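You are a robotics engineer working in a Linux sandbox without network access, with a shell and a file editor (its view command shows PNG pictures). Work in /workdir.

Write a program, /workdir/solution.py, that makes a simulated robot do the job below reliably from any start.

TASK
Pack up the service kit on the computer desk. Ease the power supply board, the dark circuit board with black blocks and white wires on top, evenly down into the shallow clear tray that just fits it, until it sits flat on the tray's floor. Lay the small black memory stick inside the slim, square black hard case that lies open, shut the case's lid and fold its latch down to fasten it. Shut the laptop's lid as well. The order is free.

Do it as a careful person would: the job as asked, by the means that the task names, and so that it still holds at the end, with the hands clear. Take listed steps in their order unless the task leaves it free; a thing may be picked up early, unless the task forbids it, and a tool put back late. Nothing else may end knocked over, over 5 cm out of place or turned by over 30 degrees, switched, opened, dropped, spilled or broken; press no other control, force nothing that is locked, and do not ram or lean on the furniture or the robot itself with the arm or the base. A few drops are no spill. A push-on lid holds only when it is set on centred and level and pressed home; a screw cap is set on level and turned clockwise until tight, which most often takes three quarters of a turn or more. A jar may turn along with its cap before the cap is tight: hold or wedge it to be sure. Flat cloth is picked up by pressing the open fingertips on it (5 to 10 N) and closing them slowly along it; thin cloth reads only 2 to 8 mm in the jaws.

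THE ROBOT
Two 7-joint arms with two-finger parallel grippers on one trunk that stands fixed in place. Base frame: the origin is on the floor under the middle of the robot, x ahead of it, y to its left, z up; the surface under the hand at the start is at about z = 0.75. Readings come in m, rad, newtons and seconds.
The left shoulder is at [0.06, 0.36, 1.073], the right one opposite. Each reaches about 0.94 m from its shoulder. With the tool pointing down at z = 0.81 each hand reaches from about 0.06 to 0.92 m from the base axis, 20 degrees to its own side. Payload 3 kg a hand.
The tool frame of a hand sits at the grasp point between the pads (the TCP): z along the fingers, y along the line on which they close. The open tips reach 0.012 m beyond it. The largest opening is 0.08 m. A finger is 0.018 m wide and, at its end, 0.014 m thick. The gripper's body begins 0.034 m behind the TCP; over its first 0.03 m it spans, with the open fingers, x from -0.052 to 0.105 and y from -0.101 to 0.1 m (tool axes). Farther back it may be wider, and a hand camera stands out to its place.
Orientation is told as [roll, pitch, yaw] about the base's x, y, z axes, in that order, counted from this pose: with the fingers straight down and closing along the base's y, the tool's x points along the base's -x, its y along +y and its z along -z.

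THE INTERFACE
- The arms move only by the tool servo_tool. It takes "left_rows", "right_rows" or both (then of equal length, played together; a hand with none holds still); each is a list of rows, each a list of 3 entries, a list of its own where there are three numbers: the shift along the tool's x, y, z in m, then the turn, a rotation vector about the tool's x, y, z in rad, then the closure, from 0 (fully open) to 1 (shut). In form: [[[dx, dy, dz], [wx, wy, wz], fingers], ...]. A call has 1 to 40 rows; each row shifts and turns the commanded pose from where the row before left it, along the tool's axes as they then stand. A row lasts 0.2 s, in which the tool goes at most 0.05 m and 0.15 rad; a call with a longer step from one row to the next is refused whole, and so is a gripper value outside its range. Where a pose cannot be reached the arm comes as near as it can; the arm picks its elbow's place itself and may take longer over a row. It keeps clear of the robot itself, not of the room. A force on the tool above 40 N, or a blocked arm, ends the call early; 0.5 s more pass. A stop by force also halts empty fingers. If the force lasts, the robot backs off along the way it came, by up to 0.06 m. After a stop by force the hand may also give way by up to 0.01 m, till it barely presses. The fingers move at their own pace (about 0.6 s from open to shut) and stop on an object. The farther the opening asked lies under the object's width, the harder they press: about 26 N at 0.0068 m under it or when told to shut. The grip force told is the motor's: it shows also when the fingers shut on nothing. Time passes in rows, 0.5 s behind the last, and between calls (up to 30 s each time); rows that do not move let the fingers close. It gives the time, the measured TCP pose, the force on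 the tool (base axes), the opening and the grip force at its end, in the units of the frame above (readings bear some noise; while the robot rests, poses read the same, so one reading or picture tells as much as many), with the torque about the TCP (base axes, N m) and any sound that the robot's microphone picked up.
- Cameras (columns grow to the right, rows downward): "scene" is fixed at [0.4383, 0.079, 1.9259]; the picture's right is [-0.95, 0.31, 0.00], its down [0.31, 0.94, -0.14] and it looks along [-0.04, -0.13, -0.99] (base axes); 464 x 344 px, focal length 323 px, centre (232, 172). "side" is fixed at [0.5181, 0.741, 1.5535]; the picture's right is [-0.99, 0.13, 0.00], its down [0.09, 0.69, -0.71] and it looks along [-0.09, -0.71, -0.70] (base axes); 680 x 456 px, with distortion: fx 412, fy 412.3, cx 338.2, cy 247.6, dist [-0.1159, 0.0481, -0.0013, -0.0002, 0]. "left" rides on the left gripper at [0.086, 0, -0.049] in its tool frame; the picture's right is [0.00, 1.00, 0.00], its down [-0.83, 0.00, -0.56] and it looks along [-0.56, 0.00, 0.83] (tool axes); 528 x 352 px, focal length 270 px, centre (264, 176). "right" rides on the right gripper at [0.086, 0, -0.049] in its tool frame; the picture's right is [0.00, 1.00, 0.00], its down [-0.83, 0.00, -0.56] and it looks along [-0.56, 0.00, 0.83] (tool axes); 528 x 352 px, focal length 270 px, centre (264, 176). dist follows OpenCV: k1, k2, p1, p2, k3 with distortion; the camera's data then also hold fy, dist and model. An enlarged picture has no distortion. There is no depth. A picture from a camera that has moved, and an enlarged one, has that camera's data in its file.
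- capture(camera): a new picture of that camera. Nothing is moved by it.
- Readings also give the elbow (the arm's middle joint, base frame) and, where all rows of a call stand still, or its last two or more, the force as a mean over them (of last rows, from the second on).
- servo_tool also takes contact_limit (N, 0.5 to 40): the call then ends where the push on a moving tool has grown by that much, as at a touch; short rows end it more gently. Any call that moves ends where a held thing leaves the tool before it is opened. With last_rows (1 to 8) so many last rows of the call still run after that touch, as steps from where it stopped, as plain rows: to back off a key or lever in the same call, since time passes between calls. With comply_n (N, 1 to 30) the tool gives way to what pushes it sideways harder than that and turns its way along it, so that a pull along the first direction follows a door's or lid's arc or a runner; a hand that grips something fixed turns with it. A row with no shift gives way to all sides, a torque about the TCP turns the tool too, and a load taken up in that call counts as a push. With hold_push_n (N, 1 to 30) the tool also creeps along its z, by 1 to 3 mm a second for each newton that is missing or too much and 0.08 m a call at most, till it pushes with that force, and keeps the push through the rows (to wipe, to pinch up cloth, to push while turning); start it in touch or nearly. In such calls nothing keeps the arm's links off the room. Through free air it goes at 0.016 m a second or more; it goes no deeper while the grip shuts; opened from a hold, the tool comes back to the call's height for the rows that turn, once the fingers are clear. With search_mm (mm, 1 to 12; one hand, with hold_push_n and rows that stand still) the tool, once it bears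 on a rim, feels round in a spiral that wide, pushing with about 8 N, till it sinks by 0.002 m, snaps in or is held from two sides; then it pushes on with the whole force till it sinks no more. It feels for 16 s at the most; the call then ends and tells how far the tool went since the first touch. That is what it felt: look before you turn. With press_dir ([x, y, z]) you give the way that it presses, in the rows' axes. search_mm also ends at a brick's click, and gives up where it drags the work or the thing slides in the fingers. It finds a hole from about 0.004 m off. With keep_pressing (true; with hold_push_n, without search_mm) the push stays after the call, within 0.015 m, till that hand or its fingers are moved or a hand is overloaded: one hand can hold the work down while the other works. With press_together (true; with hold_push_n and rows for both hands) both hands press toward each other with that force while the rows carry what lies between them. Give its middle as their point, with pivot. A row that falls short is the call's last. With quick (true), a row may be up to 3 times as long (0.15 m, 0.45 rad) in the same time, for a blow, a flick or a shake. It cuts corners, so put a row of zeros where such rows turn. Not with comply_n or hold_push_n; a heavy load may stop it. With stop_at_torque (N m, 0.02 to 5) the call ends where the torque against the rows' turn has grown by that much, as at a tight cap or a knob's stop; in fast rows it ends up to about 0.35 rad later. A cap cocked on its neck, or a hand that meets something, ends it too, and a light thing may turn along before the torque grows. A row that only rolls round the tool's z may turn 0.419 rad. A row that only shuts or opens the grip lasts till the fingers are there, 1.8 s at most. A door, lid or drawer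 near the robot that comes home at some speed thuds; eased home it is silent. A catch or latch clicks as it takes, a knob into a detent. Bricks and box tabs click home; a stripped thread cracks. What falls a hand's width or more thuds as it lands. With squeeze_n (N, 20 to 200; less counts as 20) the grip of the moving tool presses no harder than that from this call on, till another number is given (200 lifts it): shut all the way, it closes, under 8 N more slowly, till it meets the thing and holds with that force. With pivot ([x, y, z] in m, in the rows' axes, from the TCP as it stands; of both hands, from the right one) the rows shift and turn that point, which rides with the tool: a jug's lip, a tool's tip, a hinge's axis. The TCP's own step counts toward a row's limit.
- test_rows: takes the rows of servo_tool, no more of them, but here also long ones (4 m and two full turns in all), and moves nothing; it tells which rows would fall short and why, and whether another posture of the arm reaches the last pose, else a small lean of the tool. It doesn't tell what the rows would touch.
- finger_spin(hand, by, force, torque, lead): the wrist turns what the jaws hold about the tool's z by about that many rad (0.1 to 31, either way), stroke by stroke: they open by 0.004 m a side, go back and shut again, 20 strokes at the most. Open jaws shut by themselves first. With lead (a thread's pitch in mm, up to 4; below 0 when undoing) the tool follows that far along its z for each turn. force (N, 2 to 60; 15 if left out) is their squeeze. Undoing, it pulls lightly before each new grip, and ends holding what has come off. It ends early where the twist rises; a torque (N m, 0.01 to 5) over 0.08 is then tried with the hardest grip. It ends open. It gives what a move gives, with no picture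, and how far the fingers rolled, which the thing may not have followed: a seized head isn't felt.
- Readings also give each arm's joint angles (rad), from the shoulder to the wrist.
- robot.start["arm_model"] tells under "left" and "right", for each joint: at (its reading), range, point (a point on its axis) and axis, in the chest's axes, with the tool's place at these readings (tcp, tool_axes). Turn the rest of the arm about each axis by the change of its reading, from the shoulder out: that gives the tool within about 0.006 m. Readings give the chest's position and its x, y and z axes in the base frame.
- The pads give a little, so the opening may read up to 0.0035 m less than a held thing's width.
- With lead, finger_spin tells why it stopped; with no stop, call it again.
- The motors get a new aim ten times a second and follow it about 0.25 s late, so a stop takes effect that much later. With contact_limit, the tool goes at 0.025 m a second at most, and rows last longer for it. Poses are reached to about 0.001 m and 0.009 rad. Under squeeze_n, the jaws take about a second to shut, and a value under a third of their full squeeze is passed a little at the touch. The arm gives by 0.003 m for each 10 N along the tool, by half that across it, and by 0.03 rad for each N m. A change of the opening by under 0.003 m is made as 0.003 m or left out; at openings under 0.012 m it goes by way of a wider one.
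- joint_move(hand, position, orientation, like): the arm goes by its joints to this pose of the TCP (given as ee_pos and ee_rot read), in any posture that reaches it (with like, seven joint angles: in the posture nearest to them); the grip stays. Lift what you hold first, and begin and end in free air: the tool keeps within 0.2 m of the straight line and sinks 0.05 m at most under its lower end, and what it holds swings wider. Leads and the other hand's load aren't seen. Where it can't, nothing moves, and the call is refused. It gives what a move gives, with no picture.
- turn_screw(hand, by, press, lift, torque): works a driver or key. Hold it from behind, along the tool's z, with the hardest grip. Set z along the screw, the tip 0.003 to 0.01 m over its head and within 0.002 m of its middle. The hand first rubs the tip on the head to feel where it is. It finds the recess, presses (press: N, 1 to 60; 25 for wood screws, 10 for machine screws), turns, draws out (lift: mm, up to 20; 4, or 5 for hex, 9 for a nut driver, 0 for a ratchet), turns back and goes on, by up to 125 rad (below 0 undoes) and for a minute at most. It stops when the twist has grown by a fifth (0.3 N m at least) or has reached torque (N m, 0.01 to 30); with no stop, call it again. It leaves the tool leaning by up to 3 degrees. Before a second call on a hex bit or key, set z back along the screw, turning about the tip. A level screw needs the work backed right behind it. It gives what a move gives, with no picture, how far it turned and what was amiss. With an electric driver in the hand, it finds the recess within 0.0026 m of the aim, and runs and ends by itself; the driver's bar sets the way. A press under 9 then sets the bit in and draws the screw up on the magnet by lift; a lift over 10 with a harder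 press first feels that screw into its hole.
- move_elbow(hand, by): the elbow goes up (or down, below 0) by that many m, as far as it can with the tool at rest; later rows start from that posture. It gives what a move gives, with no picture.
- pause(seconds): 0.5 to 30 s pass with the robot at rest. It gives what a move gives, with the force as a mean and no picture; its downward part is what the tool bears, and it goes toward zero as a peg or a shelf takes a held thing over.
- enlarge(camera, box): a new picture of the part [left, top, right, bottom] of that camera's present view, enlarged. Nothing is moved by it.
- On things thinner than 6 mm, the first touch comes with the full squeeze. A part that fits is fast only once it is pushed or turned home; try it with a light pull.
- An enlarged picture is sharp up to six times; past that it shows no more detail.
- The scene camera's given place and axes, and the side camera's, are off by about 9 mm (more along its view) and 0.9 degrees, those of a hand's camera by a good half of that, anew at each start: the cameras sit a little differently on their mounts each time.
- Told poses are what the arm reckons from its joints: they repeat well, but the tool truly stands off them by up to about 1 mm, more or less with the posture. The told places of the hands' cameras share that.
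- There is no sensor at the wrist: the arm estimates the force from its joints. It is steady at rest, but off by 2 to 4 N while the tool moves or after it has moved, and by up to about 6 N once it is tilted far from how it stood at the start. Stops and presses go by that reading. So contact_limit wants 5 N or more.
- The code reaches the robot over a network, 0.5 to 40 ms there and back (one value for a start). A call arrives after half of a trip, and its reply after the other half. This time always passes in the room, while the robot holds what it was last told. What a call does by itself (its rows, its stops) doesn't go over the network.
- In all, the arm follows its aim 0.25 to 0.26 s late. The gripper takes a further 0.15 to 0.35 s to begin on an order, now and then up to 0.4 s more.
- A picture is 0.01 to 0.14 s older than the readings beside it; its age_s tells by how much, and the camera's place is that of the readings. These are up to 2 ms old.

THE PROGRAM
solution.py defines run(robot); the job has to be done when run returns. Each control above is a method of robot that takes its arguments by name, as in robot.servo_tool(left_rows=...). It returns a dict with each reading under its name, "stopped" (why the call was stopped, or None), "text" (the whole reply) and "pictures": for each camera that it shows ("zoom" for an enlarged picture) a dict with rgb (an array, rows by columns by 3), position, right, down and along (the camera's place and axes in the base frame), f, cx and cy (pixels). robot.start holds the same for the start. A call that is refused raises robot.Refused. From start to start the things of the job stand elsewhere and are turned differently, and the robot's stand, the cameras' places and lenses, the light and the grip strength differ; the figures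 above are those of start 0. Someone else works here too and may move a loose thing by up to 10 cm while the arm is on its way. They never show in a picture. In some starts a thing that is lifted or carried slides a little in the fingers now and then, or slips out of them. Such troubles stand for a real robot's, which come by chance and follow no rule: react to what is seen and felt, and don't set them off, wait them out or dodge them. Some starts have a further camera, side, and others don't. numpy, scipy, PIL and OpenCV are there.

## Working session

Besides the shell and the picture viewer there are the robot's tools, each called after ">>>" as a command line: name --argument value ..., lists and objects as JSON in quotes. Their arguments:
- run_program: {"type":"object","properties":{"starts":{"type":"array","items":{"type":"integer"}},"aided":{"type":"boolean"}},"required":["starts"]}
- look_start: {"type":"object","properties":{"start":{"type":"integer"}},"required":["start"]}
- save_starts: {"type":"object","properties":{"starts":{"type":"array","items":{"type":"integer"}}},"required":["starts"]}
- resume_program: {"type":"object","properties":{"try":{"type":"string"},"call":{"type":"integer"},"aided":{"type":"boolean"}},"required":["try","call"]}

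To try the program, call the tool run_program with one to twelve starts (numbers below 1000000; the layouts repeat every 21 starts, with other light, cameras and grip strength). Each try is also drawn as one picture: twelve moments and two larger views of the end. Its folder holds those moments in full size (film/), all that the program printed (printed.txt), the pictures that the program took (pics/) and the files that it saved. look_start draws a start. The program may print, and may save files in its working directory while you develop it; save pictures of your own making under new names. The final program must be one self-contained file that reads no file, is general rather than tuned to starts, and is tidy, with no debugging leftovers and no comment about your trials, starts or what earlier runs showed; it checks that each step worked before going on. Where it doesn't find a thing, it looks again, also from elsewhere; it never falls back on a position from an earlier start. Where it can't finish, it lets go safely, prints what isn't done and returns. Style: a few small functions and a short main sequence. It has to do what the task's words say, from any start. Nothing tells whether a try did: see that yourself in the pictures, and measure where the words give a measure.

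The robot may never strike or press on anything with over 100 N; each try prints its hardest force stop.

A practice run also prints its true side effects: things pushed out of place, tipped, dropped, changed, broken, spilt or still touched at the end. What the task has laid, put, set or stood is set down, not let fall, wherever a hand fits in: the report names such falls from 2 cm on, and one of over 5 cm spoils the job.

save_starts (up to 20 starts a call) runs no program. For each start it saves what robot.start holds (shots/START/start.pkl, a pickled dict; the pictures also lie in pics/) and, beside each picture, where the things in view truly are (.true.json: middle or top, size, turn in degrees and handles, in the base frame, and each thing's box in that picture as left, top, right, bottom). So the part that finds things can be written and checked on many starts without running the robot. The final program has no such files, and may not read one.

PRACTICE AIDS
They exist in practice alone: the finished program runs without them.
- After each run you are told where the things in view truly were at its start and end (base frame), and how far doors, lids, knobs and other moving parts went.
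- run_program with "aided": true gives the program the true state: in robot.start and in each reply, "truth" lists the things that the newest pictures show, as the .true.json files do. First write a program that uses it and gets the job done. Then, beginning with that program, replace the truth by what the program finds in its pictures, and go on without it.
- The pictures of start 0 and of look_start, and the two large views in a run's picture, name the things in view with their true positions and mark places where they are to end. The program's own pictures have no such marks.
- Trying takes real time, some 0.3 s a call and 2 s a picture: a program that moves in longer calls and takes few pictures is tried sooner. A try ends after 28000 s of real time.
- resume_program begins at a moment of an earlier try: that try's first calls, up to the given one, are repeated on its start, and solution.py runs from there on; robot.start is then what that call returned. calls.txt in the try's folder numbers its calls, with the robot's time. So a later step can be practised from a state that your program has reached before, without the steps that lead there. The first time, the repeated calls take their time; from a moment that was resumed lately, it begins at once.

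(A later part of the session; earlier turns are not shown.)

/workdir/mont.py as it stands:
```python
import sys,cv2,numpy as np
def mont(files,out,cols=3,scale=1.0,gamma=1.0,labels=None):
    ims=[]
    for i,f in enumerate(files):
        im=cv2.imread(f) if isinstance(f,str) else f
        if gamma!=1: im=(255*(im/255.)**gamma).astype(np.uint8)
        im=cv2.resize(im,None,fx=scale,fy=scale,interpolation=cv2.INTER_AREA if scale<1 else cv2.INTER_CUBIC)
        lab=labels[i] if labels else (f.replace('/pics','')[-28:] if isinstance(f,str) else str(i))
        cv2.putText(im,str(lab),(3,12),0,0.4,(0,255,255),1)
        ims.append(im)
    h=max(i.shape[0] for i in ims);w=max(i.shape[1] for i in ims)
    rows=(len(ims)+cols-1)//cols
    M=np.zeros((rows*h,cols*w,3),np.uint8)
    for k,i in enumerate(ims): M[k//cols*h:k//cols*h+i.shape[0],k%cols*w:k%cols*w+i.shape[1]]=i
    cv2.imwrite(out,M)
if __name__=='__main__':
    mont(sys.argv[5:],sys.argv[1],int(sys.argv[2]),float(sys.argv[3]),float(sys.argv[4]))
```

View /workdir/v/a.png

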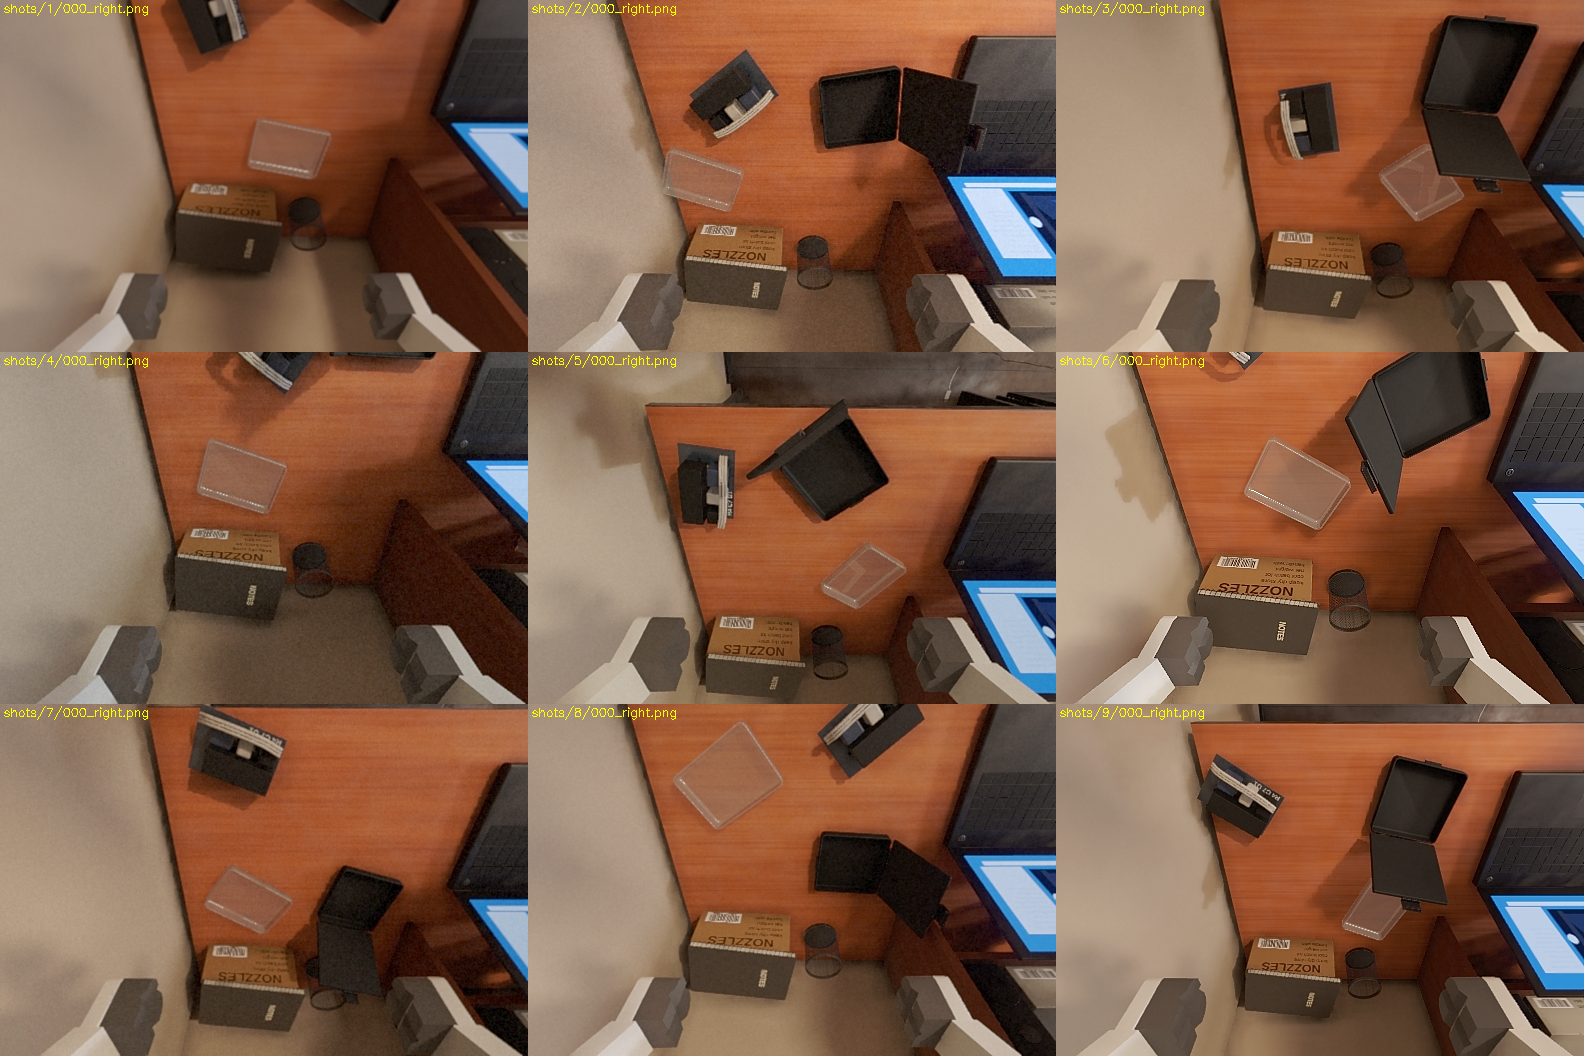

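View /workdir/v/b.png

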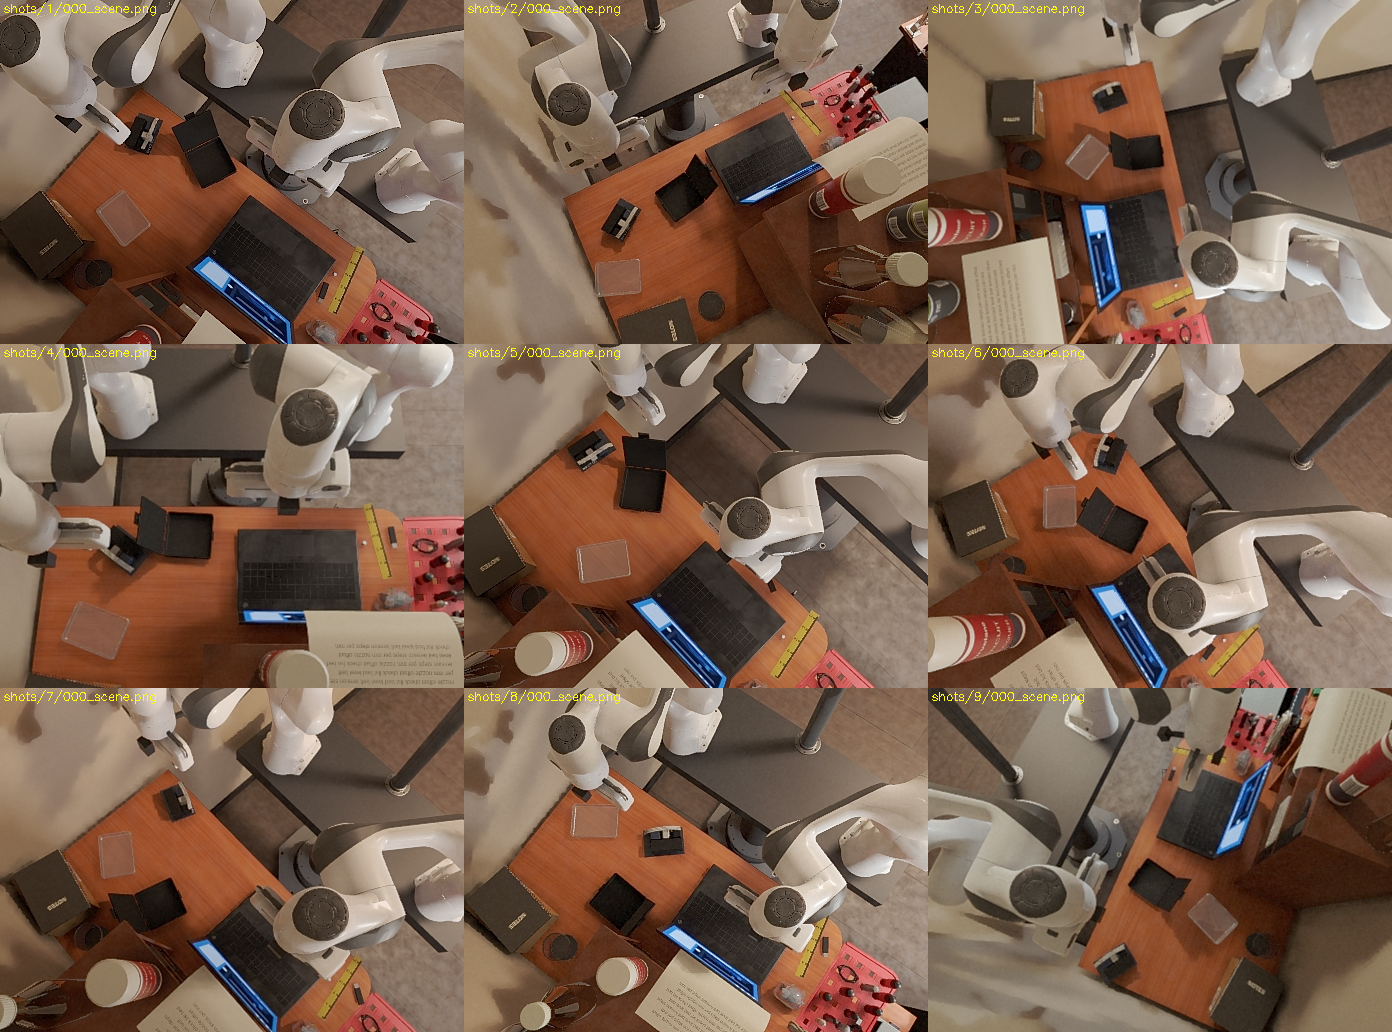

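View /workdir/v/c.png

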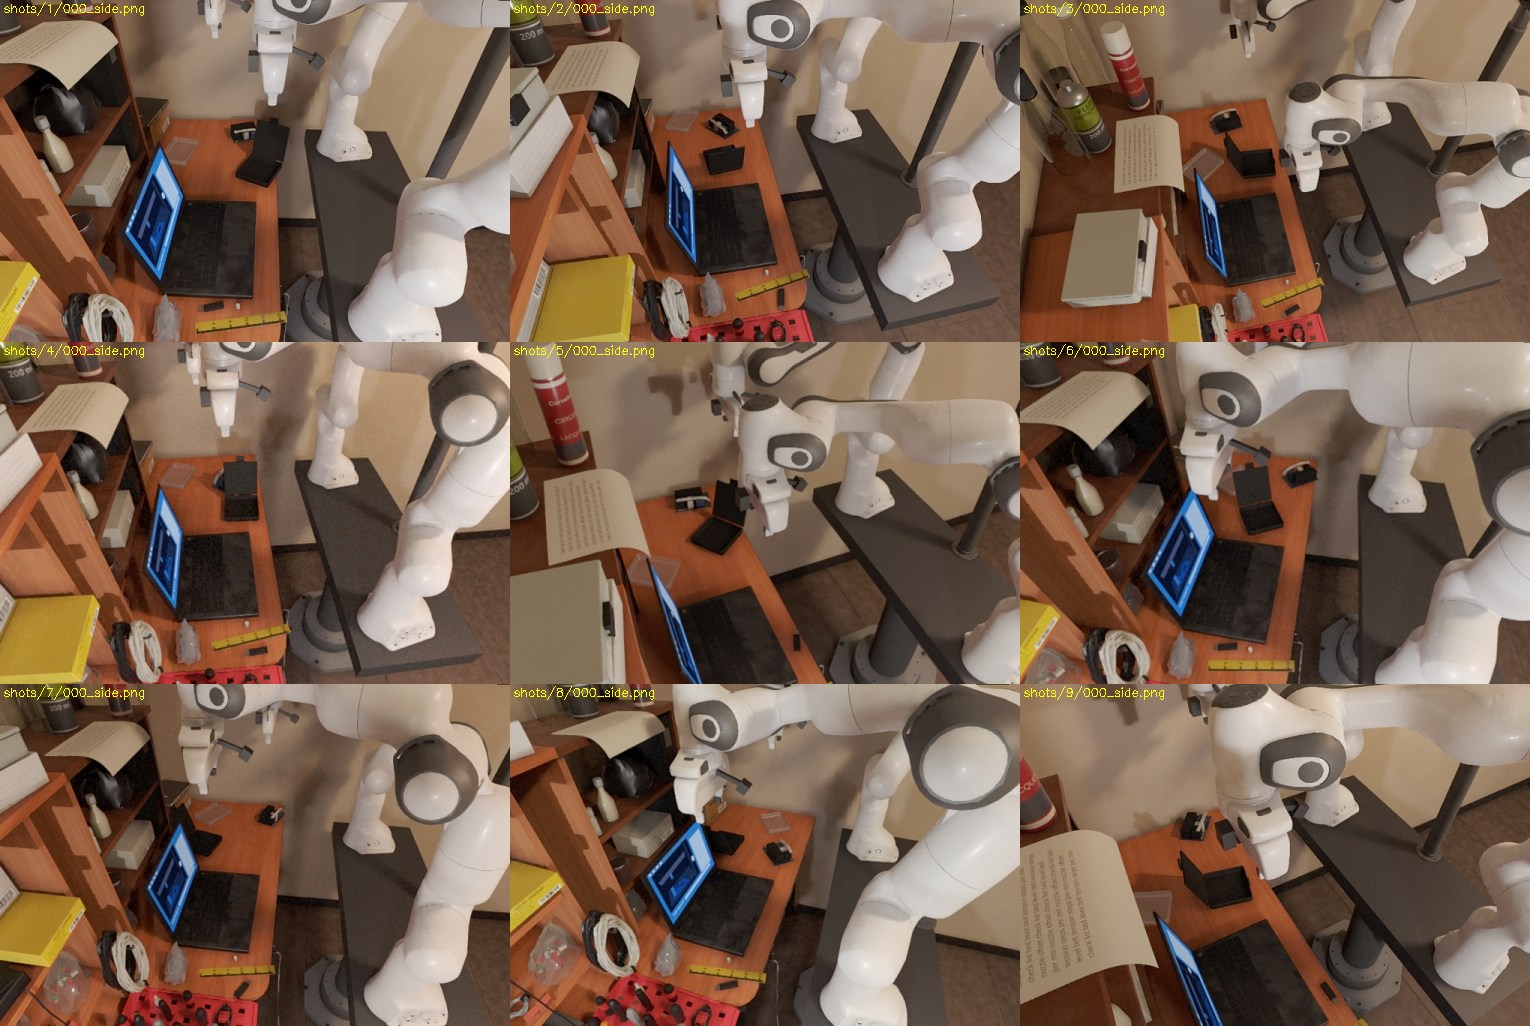

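```bash
cd /workdir; cat > truth.py <<'E'
import json,glob,pickle
def truth(s):
    T={}
    for f in sorted(glob.glob(f'shots/{s}/pics/*.true.json')):
        for t in json.load(open(f))['things']:
            if t['name']=='parts tray' and 'top' not in t: continue
            T[t['name']]=t
    return T
E
cat > plan.py <<'E'
from truth import *
import cv2,numpy as np
from mont import mont
ims=[];oth={}
for s in range(21):
    T=truth(s)
    S=300
    im=np.full((230,370,3),255,np.uint8)
    def P(x,y): return (int((0.55-y)*S),int((1.0-x)*S))
    def rect(c,sz,yaw,col):
        a=np.radians(yaw);u=np.array([np.cos(a),np.sin(a)]);v=np.array([-u[1],u[0]])
        pts=[np.array(c[:2])+i*u*sz[0]/2+j*v*sz[1]/2 for i,j in((1,1),(1,-1),(-1,-1),(-1,1))]
        cv2.polylines(im,[np.array([P(*p) for p in pts])],True,col,1,cv2.LINE_AA)
    pv=T['laptop lid']['pivot']
    rect([pv[0]-.105,pv[1]],[.252,.335],0,(200,0,0))
    for n,col in(('power supply board',(0,120,0)),('memory stick',(0,0,0)),('hard tool wallet',(0,0,0))):
        rect(T[n]['centre'],T[n]['size'],T[n]['yaw'],col)
    rect(T['hard tool wallet lid']['centre'],[.13,.05],T['hard tool wallet']['yaw'],(0,0,255))
    rect(T['parts tray']['top'],[.15,.11],T['parts tray']['yaw'],(200,150,0))
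    cv2.line(im,P(0,pv[1]-.70),P(1,pv[1]-.70),(100,100,100),2)
    ims.append(im)
    r=lambda c:np.round(np.array(c[:2])-pv[:2],3).tolist()
    print(s,pv[:2],'B',r(T['power supply board']['centre']),T['power supply board']['yaw'],'T',r(T['parts tray']['top']),T['parts tray']['yaw'],'C',r(T['hard tool wallet']['centre']),T['hard tool wallet']['yaw'],'S',r(T['memory stick']['centre']),T['memory stick']['yaw'])
    for n,t in T.items():
        if 'centre' in t and 'size' in t and n not in oth: oth[n]=(r(t['centre']),t['size'],t.get('yaw'),t.get('foot_top_z'))
mont(ims,'v/a.png',4)
for n in oth: print(n,oth[n])
E
python3 plan.py
```

```text
0 [0.649, 0.1] B [-0.21, -0.479] 148.0 T [0.115, -0.366] 86.0 C [-0.13, -0.287] 119.0 S [-0.179, 0.288] 137.0
1 [0.599, 0.15] B [-0.179, -0.578] -161.0 T [0.075, -0.44] -102.0 C [-0.236, -0.331] 155.0 S [-0.128, 0.192] -75.0
2 [0.649, 0.1] B [-0.137, -0.543] 125.0 T [0.039, -0.628] -112.0 C [-0.114, -0.326] 9.0 S [-0.218, 0.276] -12.0
3 [0.749, 0.15] B [-0.096, -0.574] 9.0 T [0.031, -0.353] 40.0 C [-0.194, -0.321] -95.0 S [-0.183, 0.286] -73.0
4 [0.649, 0.15] B [-0.17, -0.484] 53.0 T [0.048, -0.539] -110.0 C [-0.212, -0.301] 177.0 S [-0.213, 0.272] -85.0
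5 [0.799, 0.05] B [-0.177, -0.628] 173.0 T [0.031, -0.334] 145.0 C [-0.202, -0.414] 129.0 S [-0.28, 0.053] 157.0
6 [0.649, 0.15] B [-0.237, -0.555] 36.0 T [0.011, -0.487] -120.0 C [-0.128, -0.29] -151.0 S [-0.128, 0.192] -75.0
7 [0.699, 0.1] B [-0.24, -0.578] -110.0 T [0.034, -0.566] -123.0 C [0.031, -0.34] -107.0 S [-0.229, 0.28] 149.0
8 [0.599, 0.15] B [-0.197, -0.34] -49.0 T [-0.123, -0.561] 124.0 C [0.041, -0.344] -4.0 S [-0.219, 0.264] -58.0
9 [0.699, 0.15] B [-0.183, -0.64] -124.0 T [0.073, -0.367] 156.0 C [-0.18, -0.328] -102.0 S [-0.274, 0.103] 3.0
10 [0.649, 0.15] B [-0.238, -0.522] -140.0 T [0.032, -0.576] 154.0 C [-0.037, -0.317] 21.0 S [-0.278, 0.053] -15.0
11 [0.649, 0.1] B [-0.205, -0.607] -25.0 T [0.009, -0.531] -67.0 C [-0.197, -0.429] -136.0 S [-0.209, 0.268] 112.0
12 [0.699, 0.15] B [-0.197, -0.511] -117.0 T [0.005, -0.401] -102.0 C [-0.228, -0.312] 99.0 S [-0.29, 0.073] 3.0
13 [0.649, 0.15] B [-0.203, -0.577] -102.0 T [0.046, -0.45] -8.0 C [-0.19, -0.387] -14.0 S [-0.267, 0.153] 171.0
14 [0.699, 0.15] B [-0.153, -0.629] -100.0 T [-0.018, -0.34] 16.0 C [-0.214, -0.345] -129.0 S [-0.128, 0.192] -75.0
15 [0.649, 0.1] B [-0.204, -0.511] 16.0 T [0.035, -0.585] -63.0 C [-0.225, -0.346] 7.0 S [-0.153, 0.274] 131.0
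16 [0.699, 0.15] B [0.029, -0.371] 112.0 T [0.0, -0.597] 63.0 C [-0.219, -0.372] 130.0 S [-0.277, 0.121] -36.0
17 [0.749, 0.15] B [-0.198, -0.498] -136.0 T [0.054, -0.621] -118.0 C [-0.007, -0.4] 9.0 S [-0.185, 0.29] 116.0
18 [0.699, 0.15] B [-0.185, -0.589] -81.0 T [0.043, -0.588] -162.0 C [-0.097, -0.268] -180.0 S [-0.175, 0.275] -66.0
19 [0.699, 0.1] B [-0.008, -0.484] -180.0 T [0.032, -0.301] 51.0 C [-0.213, -0.256] 5.0 S [-0.21, 0.265] 128.0
20 [0.599, 0.15] B [-0.155, -0.591] 47.0 T [0.024, -0.346] 114.0 C [-0.206, -0.269] -82.0 S [-0.128, 0.191] -75.0
power supply board ([-0.21, -0.479], [0.13, 0.09, 0.048], 148.0, [0.75, 0.798])
memory stick ([-0.179, 0.288], [0.018, 0.062, 0.009], 137.0, [0.75, 0.759])
hard tool wallet ([-0.13, -0.287], [0.13, 0.136, 0.022], 119.0, [0.75, 0.772])
oil bottle ([0.141, 0.1], [0.04, 0.04, 0.11], -90.0, [1.121, 1.231])
black cable pouch ([0.199, -0.057], [0.111, 0.135, 0.115], -90.0, [1.121, 1.236])
washer tin ([0.141, 0.14], [0.062, 0.062, 0.06], -90.0, [0.946, 1.006])
lacquer can ([0.126, -0.118], [0.052, 0.052, 0.217], -140.0, [1.341, 1.558])
cream box ([0.181, -0.04], [0.16, 0.12, 0.07], -90.0, [0.946, 1.016])
black box file ([0.216, -0.165], [0.06, 0.22, 0.19], -90.0, [1.121, 1.311])
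laptop ([-0.105, 0.0], [0.335, 0.252, 0.022], -90.0, [0.75, 0.771])
small white cap ([-0.194, 0.188], [0.01, 0.01, 0.014], -90.0, [0.75, 0.764])
small glue bottle ([0.121, 0.172], [0.018, 0.018, 0.07], -90.0, [1.121, 1.191])
small speaker ([0.211, -0.164], [0.06, 0.2, 0.15], -90.0, [0.946, 1.096])
flux remover can ([0.222, -0.009], [0.062, 0.062, 0.18], -130.0, [1.341, 1.521])
clear parts tray ([0.011, -0.487], [0.15, 0.11, 0.024], -120.0, [0.75, 0.774])
```

View /workdir/v/a.png

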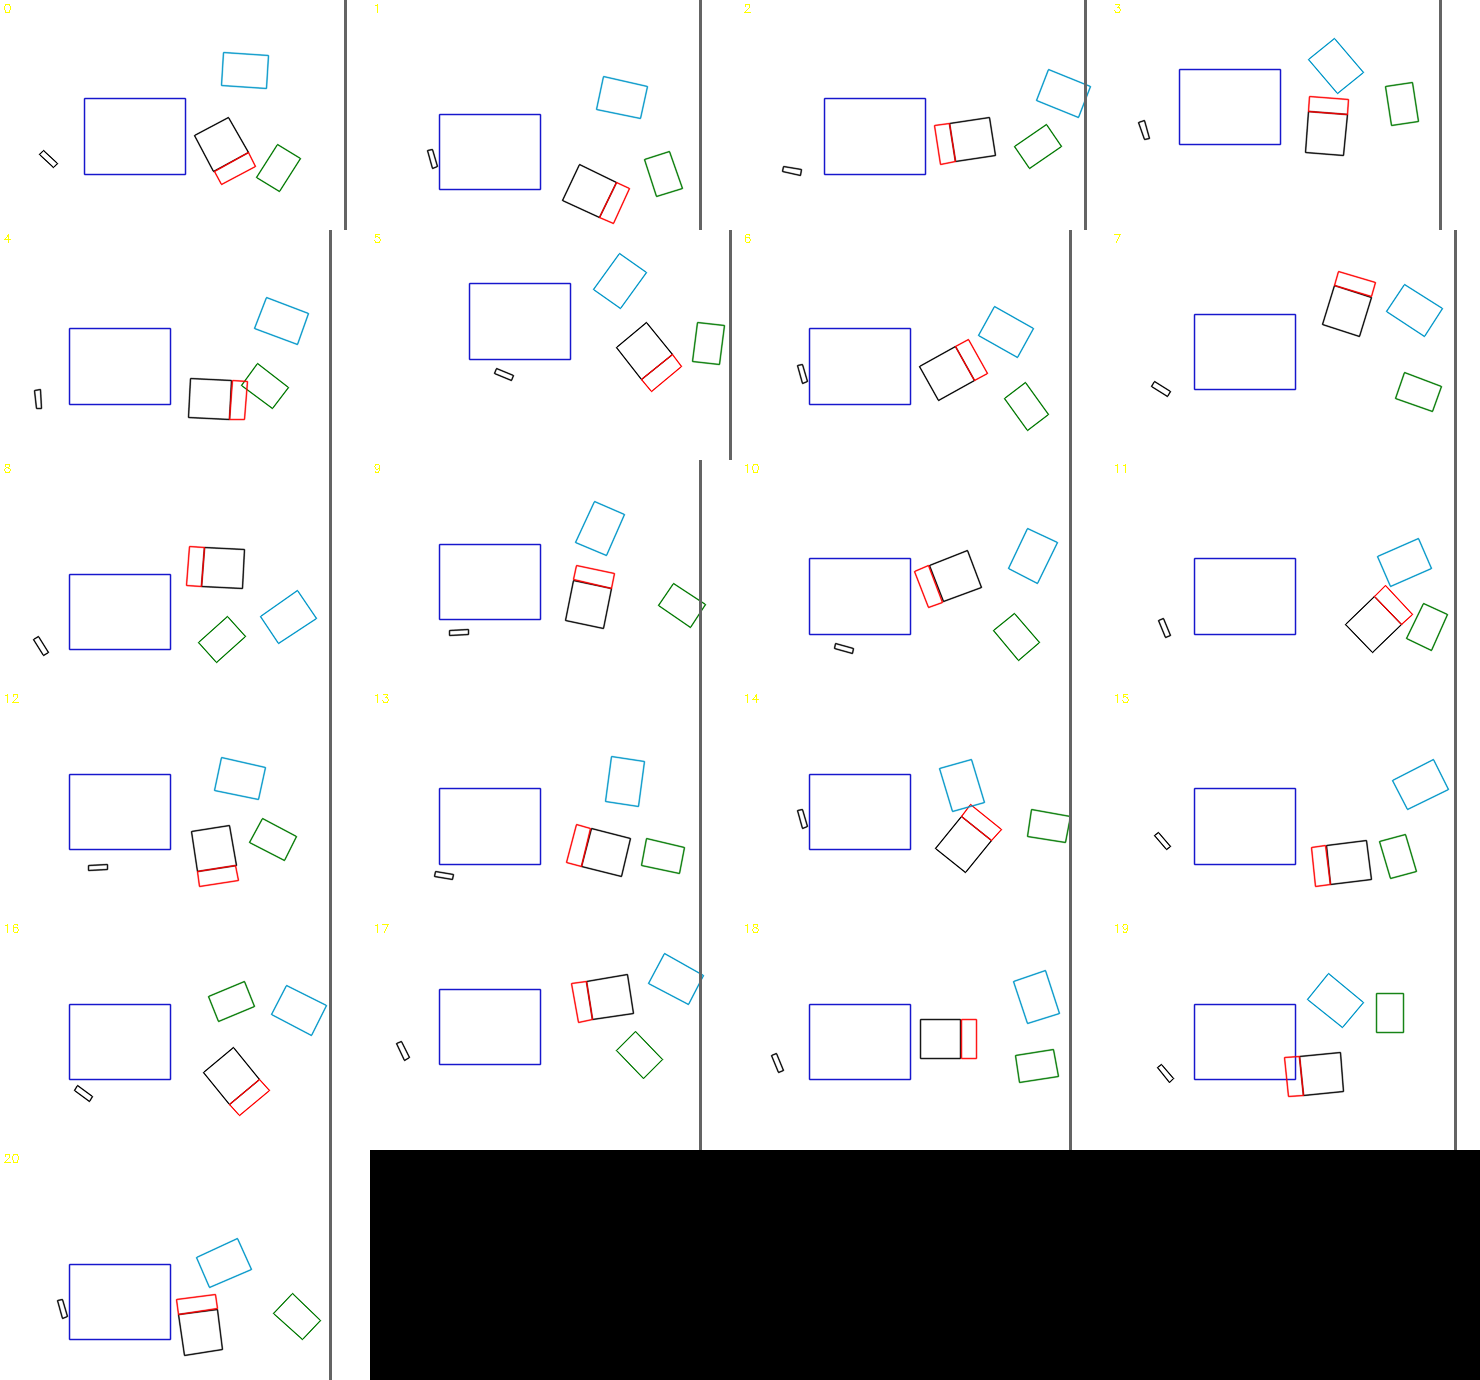

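```bash
cd /workdir; cat > lib0.py <<'E'
import numpy as np, pickle, time
from scipy.spatial.transform import Rotation as Rot
R0=np.diag([-1.,1,-1])
def down(yaw): return Rot.from_euler('z',yaw).as_matrix()@R0
class Bot:
    def __init__(s,robot):
        s.r=robot; s.last=robot.start; s.grip={h:1-robot.start[h+'_width']/0.08 for h in('left','right')}
        for h in s.grip: s.grip[h]=float(np.clip(s.grip[h],0,1))
        s.T={}; s.upd(robot.start); s.shots=[]
    def upd(s,o):
        if 'left_ee_pos' in o: s.last=o
        for t in (o.get('truth') or {}).get('things',[]) if isinstance(o.get('truth'),dict) else (o.get('truth') or []):
            s.T[t['name']]=t
        return o
    def pose(s,h):
        return np.array(s.last[h+'_ee_pos']),Rot.from_euler('xyz',s.last[h+'_ee_rot']).as_matrix()@R0
    def rows(s,h,way,step=0.045,turn=0.14):
        p,R=s.pose(h);rows=[]
        for q,Q in way:
            q=np.array(q,float); Q=R if Q is None else Q
            w=Rot.from_matrix(R.T@Q).as_rotvec()
            n=max(1,int(np.ceil(max(np.linalg.norm(q-p)/step,np.linalg.norm(w)/turn))))
            d=(q-p)/n
            for i in range(n):
                rows.append([(R.T@d).tolist(),(w/n).tolist(),s.grip[h]]); R=R@Rot.from_rotvec(w/n).as_matrix()
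            p=q
        return rows
    def path(s,h,way,step=0.045,turn=0.14,say=False,**k):
        rows=s.rows(h,way,step,turn)
        for i in range(0,len(rows),40):
            o=s.upd(s.r.servo_tool(**{h+'_rows':rows[i:i+40]},**k))
            if o['stopped']: print('STOP',o['stopped']); break
        p,R=s.pose(h)
        print(h,'t',o['t'],'at',p.round(4),'err',(p-way[-1][0]).round(4),'F',o[h+'_ft_force'],'w',o[h+'_width'],o[h+'_finger_force'],o.get('sound',''))
        if say: print(o['text'],list(o.keys()),list(o.get('pictures',{})))
        return o
    def go(s,h,p,R=None,**k): return s.path(h,[(p,R)],**k)
    def hold(s,h,g,n=1,**k):
        s.grip[h]=g
        o=s.upd(s.r.servo_tool(**{h+'_rows':[[[0,0,0],[0,0,0],g]]*n},**k))
        print(h,'grip',o[h+'_width'],o[h+'_finger_force'],o[h+'_ft_force'],o['stopped'],o.get('sound',''))
        return o
    def cap(s,c,box=None):
        o=s.r.capture(camera=c) if box is None else s.r.enlarge(camera=c,box=[int(b) for b in box])
        s.upd(o); p=list(o['pictures'].values())[0]
        return p
def proj(c,P):
    d=np.asarray(P,float)-c['position']; z=d@c['along']
    return np.stack([c['cx']+c['f']*(d@c['right'])/z,c['cy']+c['f']*(d@c['down'])/z],-1)
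def view_pose(target,dist,yaw,pitch=0):
    R=Rot.from_euler('z',yaw).as_matrix()@Rot.from_euler('y',pitch).as_matrix()@R0
    cam=np.array(target)-dist*(R@np.array([-.56,0,.828]))
    return cam-R@np.array([.086,0,-.049]),R
def zoom(b,c,pic,P,r):
    u=proj(pic,P); z=(np.array(P)-pic['position'])@pic['along']; w=r*pic['f']/z
    return b.cap(c,[max(0,u[0]-w*1.3),max(0,u[1]-w),min(pic['rgb'].shape[1],u[0]+w*1.3),min(pic['rgb'].shape[0],u[1]+w)])
E
cat > e1.py <<'E'
def run(robot):
    b=Bot(robot)
    print(type(robot.start.get('truth')),list(b.T))
    B=b.T['power supply board'];C=b.T['hard tool wallet'];L=b.T['hard tool wallet latch']
    b.go('left',[.3,.3,1.15],down(0),say=True)
    for yaw,pitch,d in((0,0,.25),(0,.55,.25),(-1.0,0,.25),(-2.1,0,.25),(1.0,0,.27),(2.0,0,.3)):
        b.go('right',*view_pose(B['centre'],d+.05,yaw,pitch))
        t=time.time();p=b.cap('right');print(time.time()-t)
        z=zoom(b,'right',p,B['centre'],.085);print({k:(v.shape if k=='rgb' else v) for k,v in z.items()})
    for yaw,pitch,d in((1.5,0,.4),(0.5,0,.4),(-.8,0,.4)):
        b.go('right',*view_pose(np.array(C['centre'])+[0,0,.05],d,yaw,pitch))
        p=b.cap('right')
        zoom(b,'right',p,C['centre'],.1)
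        zoom(b,'right',p,L['centre'],.04)
    p=b.cap('side')
    zoom(b,'side',p,b.pose('right')[0]+[0,0,.08],.15)
    zoom(b,'side',p,b.pose('left')[0]+[0,0,.06],.1)
E
cat lib0.py e1.py > solution.py
```

```text
(no output)
```

>>> run_program --starts '[8]' --aided true

```text
start 8: the program ran to its end; ended at 25 s after 34 calls; force stops 0; side effects: none; picture: runs/003_start8/film.png
truly, at the start (base frame, m): power supply board middle [0.402, -0.19, 0.774], turned -49.0 degrees; parts tray top [0.476, -0.411, 0.754], turned 124.0 degrees; memory stick middle [0.38, 0.414, 0.754], turned -58.0 degrees; hard tool wallet middle [0.64, -0.194, 0.761], turned -4.0 degrees; hard tool wallet lid middle [0.646, -0.101, 0.834], turned to 110.0 degrees (shut 0.0, open 110.0); hard tool wallet latch middle [0.648, -0.073, 0.905], turned to 80.0 degrees (shut 0.0, open 80.0); laptop lid middle [0.62, 0.15, 0.887], turned to 101.0 degrees (shut 0.0, open 125.0); oil bottle middle [0.74, 0.25, 1.176], turned -90.0 degrees; small glue bottle middle [0.72, 0.322, 1.156], turned -90.0 degrees; sheet of notes middle [0.705, 0.181, 1.334], its own corners [[0.641, 0.286, 1.3], [0.641, 0.076, 1.3], [0.782, 0.076, 1.341], [0.782, 0.286, 1.341]], 92% lying open; black cable pouch middle [0.798, 0.093, 1.178], turned -90.0 degrees; washer tin middle [0.74, 0.29, 0.976], turned -90.0 degrees; cream box middle [0.78, 0.11, 0.981], turned -90.0 degrees; black box file middle [0.815, -0.015, 1.216], turned -90.0 degrees; laptop middle [0.494, 0.15, 0.761], turned -90.0 degrees; small speaker middle [0.81, -0.014, 1.021], turned -90.0 degrees
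truly, at the end (base frame, m): power supply board middle [0.402, -0.19, 0.774], turned -49.0 degrees; parts tray top [0.476, -0.411, 0.754], turned 124.0 degrees; memory stick middle [0.38, 0.414, 0.754], turned -58.0 degrees; hard tool wallet middle [0.64, -0.194, 0.761], turned -4.0 degrees; hard tool wallet lid middle [0.646, -0.101, 0.834], turned to 110.0 degrees (shut 0.0, open 110.0); hard tool wallet latch middle [0.648, -0.073, 0.905], turned to 80.0 degrees (shut 0.0, open 80.0); laptop lid middle [0.62, 0.15, 0.887], turned to 101.0 degrees (shut 0.0, open 125.0); small speaker middle [0.81, -0.014, 1.021], turned -90.0 degrees; black box file middle [0.815, -0.015, 1.216], turned -90.0 degrees; black cable pouch middle [0.798, 0.093, 1.178], turned -90.0 degrees; cream box middle [0.78, 0.11, 0.981], turned -90.0 degrees; laptop power button middle [0.58, 0.005, 0.77], slid to -0.0 (shut 0.0, open 0.002); sheet of notes middle [0.705, 0.181, 1.334], its own corners [[0.641, 0.286, 1.3], [0.641, 0.076, 1.3], [0.782, 0.076, 1.341], [0.782, 0.286, 1.341]], 92% lying open; oil bottle middle [0.74, 0.25, 1.176], turned -90.0 degrees; small white cap middle [0.405, 0.338, 0.757], turned -90.0 degrees; laptop middle [0.494, 0.15, 0.761], turned -90.0 degrees
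truly, parts that move: hard tool wallet lid turns from 0 (shut) to 110 (open) degrees: 110 at the start, 110 to 110 on the way, 110 at the end; hard tool wallet latch turns from 0 (shut) to 80 (open) degrees: 80 at the start, 80 to 80 on the way, 80 at the end; laptop lid turns from 0 (shut) to 125 (open) degrees: 101 at the start, 101 to 101 on the way, 101 at the end; laptop power button slides from 0 (shut) to 2 (open) mm: -0 at the start, -0 to -0 on the way, -0 at the end
0654297
{'position': array([ 0.2328, -0.1907,  1.0214]), 'right': array([ 6.0e-04,  1.0e+00, -2.7e-03]), 'down': array([0.8264, 0.0011, 0.563 ]), 'along': array([ 0.563 , -0.0026, -0.8264]), 'f': 620.8, 'cx': 262.8, 'cy': 177.2, 'age_s': 0.053, 'rgb': (352, 528, 3)}
right t 5.5 at [ 0.4352 -0.1893  0.9874] err [-0.0011  0.0007  0.0005] F [1.0, 0.3, -0.1] w 0.0801 0.1 
0.7273285388946533
{'position': array([ 0.3859, -0.1897,  1.0733]), 'right': array([ 2.2e-03,  1.0e+00, -8.0e-04]), 'down': array([ 0.9986, -0.0023,  0.0542]), 'along': array([ 5.420e-02, -9.000e-04, -9.986e-01]), 'f': 620.8, 'cx': 265.2, 'cy': 177.2, 'age_s': 0.027, 'rgb': (352, 528, 3)}
right t 7.9 at [ 0.3576 -0.1222  0.9736] err [-0.0001 -0.0012  0.0002] F [0.7, 0.0, 1.5] w 0.0801 0.1 
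0.5727293491363525
{'position': array([ 0.3103, -0.0504,  1.0229]), 'right': array([ 0.8408,  0.5413, -0.0015]), 'down': array([ 0.4494, -0.6964,  0.5596]), 'along': array([ 0.3019, -0.4711, -0.8288]), 'f': 620.8, 'cx': 260.5, 'cy': 179.5, 'age_s': 0.029, 'rgb': (352, 528, 3)}
right t 10.1 at [ 0.4433 -0.1189  0.9733] err [-0.0001  0.0003 -0.0001] F [-0.4, 0.7, 0.7] w 0.0801 0.1 
0.6141283512115479
{'position': array([ 0.4853, -0.0445,  1.0218]), 'right': array([ 0.8668, -0.4986, -0.0041]), 'down': array([-0.4095, -0.7165,  0.5649]), 'along': array([-0.2846, -0.488 , -0.8252]), 'f': 616.7, 'cx': 262.9, 'cy': 180.6, 'age_s': 0.051, 'rgb': (352, 528, 3)}
right t 16.0 at [ 0.3517 -0.2676  0.9904] err [0.0001 0.0008 0.0004] F [0.7, -0.2, 1.5] w 0.0801 0.0 
0.9134628772735596
{'position': array([ 0.3039, -0.3409,  1.039 ]), 'right': array([-0.8397,  0.543 , -0.0019]), 'down': array([0.4473, 0.6938, 0.5644]), 'along': array([ 0.3078,  0.4732, -0.8255]), 'f': 664.2, 'cx': 264.0, 'cy': 179.7, 'age_s': 0.039, 'rgb': (352, 528, 3)}
right t 18.3 at [ 0.4489 -0.2894  1.0145] err [ 0.0011  0.0006 -0.0003] F [-1.4, -0.3, 0.4] w 0.0801 0.0 
0.6119248867034912
{'position': array([ 0.4839, -0.3677,  1.0634]), 'right': array([-0.9075, -0.4201,  0.0031]), 'down': array([-0.3471,  0.7537,  0.5581]), 'along': array([-0.2369,  0.5054, -0.8298]), 'f': 719.5, 'cx': 268.0, 'cy': 176.0, 'age_s': 0.025, 'rgb': (352, 528, 3)}
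right t 20.0 at [ 0.6298 -0.3325  1.0939] err [-0.0004 -0.0008  0.0007] F [-2.1, 1.0, 0.1] w 0.0801 0.0 
right t 22.2 at [ 0.5181 -0.2604  1.0934] err [-0.0008 -0.0002  0.0002] F [1.0, -0.5, 0.9] w 0.0801 0.0 
right t 24.8 at [ 0.5435 -0.0944  1.0933] err [-0.0004  0.0006  0.0001] F [0.4, 0.2, 0.8] w 0.0801 0.0
```

```bash
cd /workdir; ls runs/003_start8 runs/003_start8/pics | tr '\n' ' '; head -32 runs/003_start8/printed.txt | cut -c1-600; head -5 runs/003_start8/calls.txt; python3 mont.py v/a.png 3 1 0.55 $(ls runs/003_start8/pics/*zoom*.png | head -6); python3 mont.py v/b.png 3 1 0.55 $(ls runs/003_start8/pics/*zoom*.png | tail -8)
```

```text
runs/003_start8: calls.txt film film.png pics printed.txt solution.py  runs/003_start8/pics: 000_left.json 000_left.png 000_right.json 000_right.png 000_scene.json 000_scene.png 000_side.json 000_side.png 003_right.json 003_right.png 004_zoom.json 004_zoom.png 007_right.json 007_right.png 008_zoom.json 008_zoom.png 010_right.json 010_right.png 011_zoom.json 011_zoom.png 013_right.json 013_right.png 014_zoom.json 014_zoom.png 017_right.json 017_right.png 018_zoom.json 018_zoom.png 020_right.json 020_right.png 021_zoom.json 021_zoom.png 023_right.json 023_right.png 024_zoom.json 024_zoom.png 025_zoom.json 025_zoom.png 028_right.json 028_right.png 029_zoom.json 029_zoom.png 030_zoom.json 030_zoom.png 032_right.json 032_right.png 033_zoom.json 033_zoom.png 034_zoom.json 034_zoom.png 035_side.json 035_side.png 036_zoom.json 036_zoom.png 037_zoom.json 037_zoom.png <class 'list'> ['power supply board', 'parts tray', 'memory stick', 'hard tool wallet', 'hard tool wallet lid', 'hard tool wallet latch', 'laptop lid', 'oil bottle', 'small glue bottle', 'sheet of notes', 'black cable pouch', 'washer tin', 'cream box', 'black box file', 'laptop',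 'small speaker']
left t 1.6 at [0.3009 0.3    1.1494] err [ 0.0009  0.     -0.0006] F [-0.1, -1.2, -0.9] w 0.0801 0.0 
t: 1.6
left_ee_pos: [0.3009, 0.3, 1.1494]
left_ee_rot: [-0.003, -0.002, -0.002]
left_ft_force: [-0.1, -1.2, -0.9]
left_torque: [0.31, -0.13, 0.2]
left_width: 0.0801
left_finger_force: 0.0
left_joint angles: [0.204, -1.038, 0.026, 2.688, 0.024, 1.489, 0.215]
left_elbow: [-0.166, 0.4051, 1.3052]
right_ee_pos: [0.4527, -0.3077, 1.1754]
right_ee_rot: [0.0, 0.002, -0.001]
right_ft_force: [-0.4, -0.2, 1.1]
right_torque: [-0.02, -0.06, 0.11]
right_width: 0.0801
right_finger_force: 0.1
right_joint angles: [0.037, -0.52, 0.079, 2.316, 0.04, 1.346, 0.098]
right_elbow: [-0.0259, -0.357, 1.3879]
left joints allow a turn about the tool's z of: [5.061, -2.967]
chest position: [0.0001, -0.0002, 1.073]
chest axes: [[1.0, 0.0001, -0.0003], [-0.0001, 1.0, 0.0002], [0.0003, -0.0002, 1.0]] ['stopped', 'text', 't', 'left_ee_pos', 'left_ee_rot', 'left_ft_force', 'left_torque', 'left_width', 'left_finger_force', 'left_joint angles', 'left_elbow', 'right_ee_pos', 'right_ee_rot', 'right_ft_force', 'right_torque', 'right_width', 'right_finger_force', 'right_joint angles', 'right_elbow', "left joints allow a turn about the tool's z of", 'chest position', 'chest axes', 'truth', 'pictures'] []
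right t 3.4 at [ 0.3199 -0.1904  0.9728] err [-0.0001 -0.0004 -0.0006] F [1.0, -0.4, 1.5] w 0.0801 0.1 
0.6994762420654297
{'position': array([ 0.2328, -0.1907,  1.0214]), 'right': array([ 6.0e-04,  1.0e+00, -2.7e-03]), 'down': array([0.8264, 0.0011, 0.563 ]), 'along': array([ 0.563 , -0.0026, -0.8264]), 'f': 620.8, 'cx': 262.8, 'cy': 177.2, 'age_s': 0.053, 'rgb': (352, 528, 3)}
right t 5.5 at [ 0.4352 -0.1893  0.9874] err [-0.0011  0.0007  0.0005] F [1.0, 0.3, -0.1] w 0.0801 0.1 
0.7273285388946533
{'position': array([ 0.3859, -0.1897,  1.0733]), 'right': array([ 2.2e-03,  1.0e+00, -8.0e-04]), 'down': array([ 0.9986, -0.0023,  0.0542]), 'along': array([ 5.420e-02, -9.000e-04, -9.986e-01]), 'f': 620.8, 'cx': 265.2, 'cy': 177.2, 'age_s': 0.027, 'rgb': (352, 528, 3)}
right t 7.9 at [ 0.3576 -0.1222  0.9736] err [-0.0001 -0.0012  0.0002] F [0.7, 0.0, 1.5] w 0.0801 0.1 
0.5727293491363525
{'position': array([ 0.3103, -0.0504,  1.0229]), 'right': array([ 0.8408,  0.5413, -0.0015]), 'down': array([ 0.4494, -0.6964,  0.5596]), 'along': array([ 0.3019, -0.4711, -0.8288]), 'f': 620.8, 'cx': 260.5, 'cy': 179.5, 'age_s': 0.029, 'rgb': (352, 528, 3)}
right t 10.1 at [ 0.4433 -0.1189  0.9733] err [-0.0001  0.0003 -0.0001] F [-0.4, 0.7, 0.7] w 0.0801 0.1 
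1 1.6 s servo_tool
2 3.4 s servo_tool
3 3.4 s capture
4 3.5 s enlarge
5 5.5 s servo_tool
```

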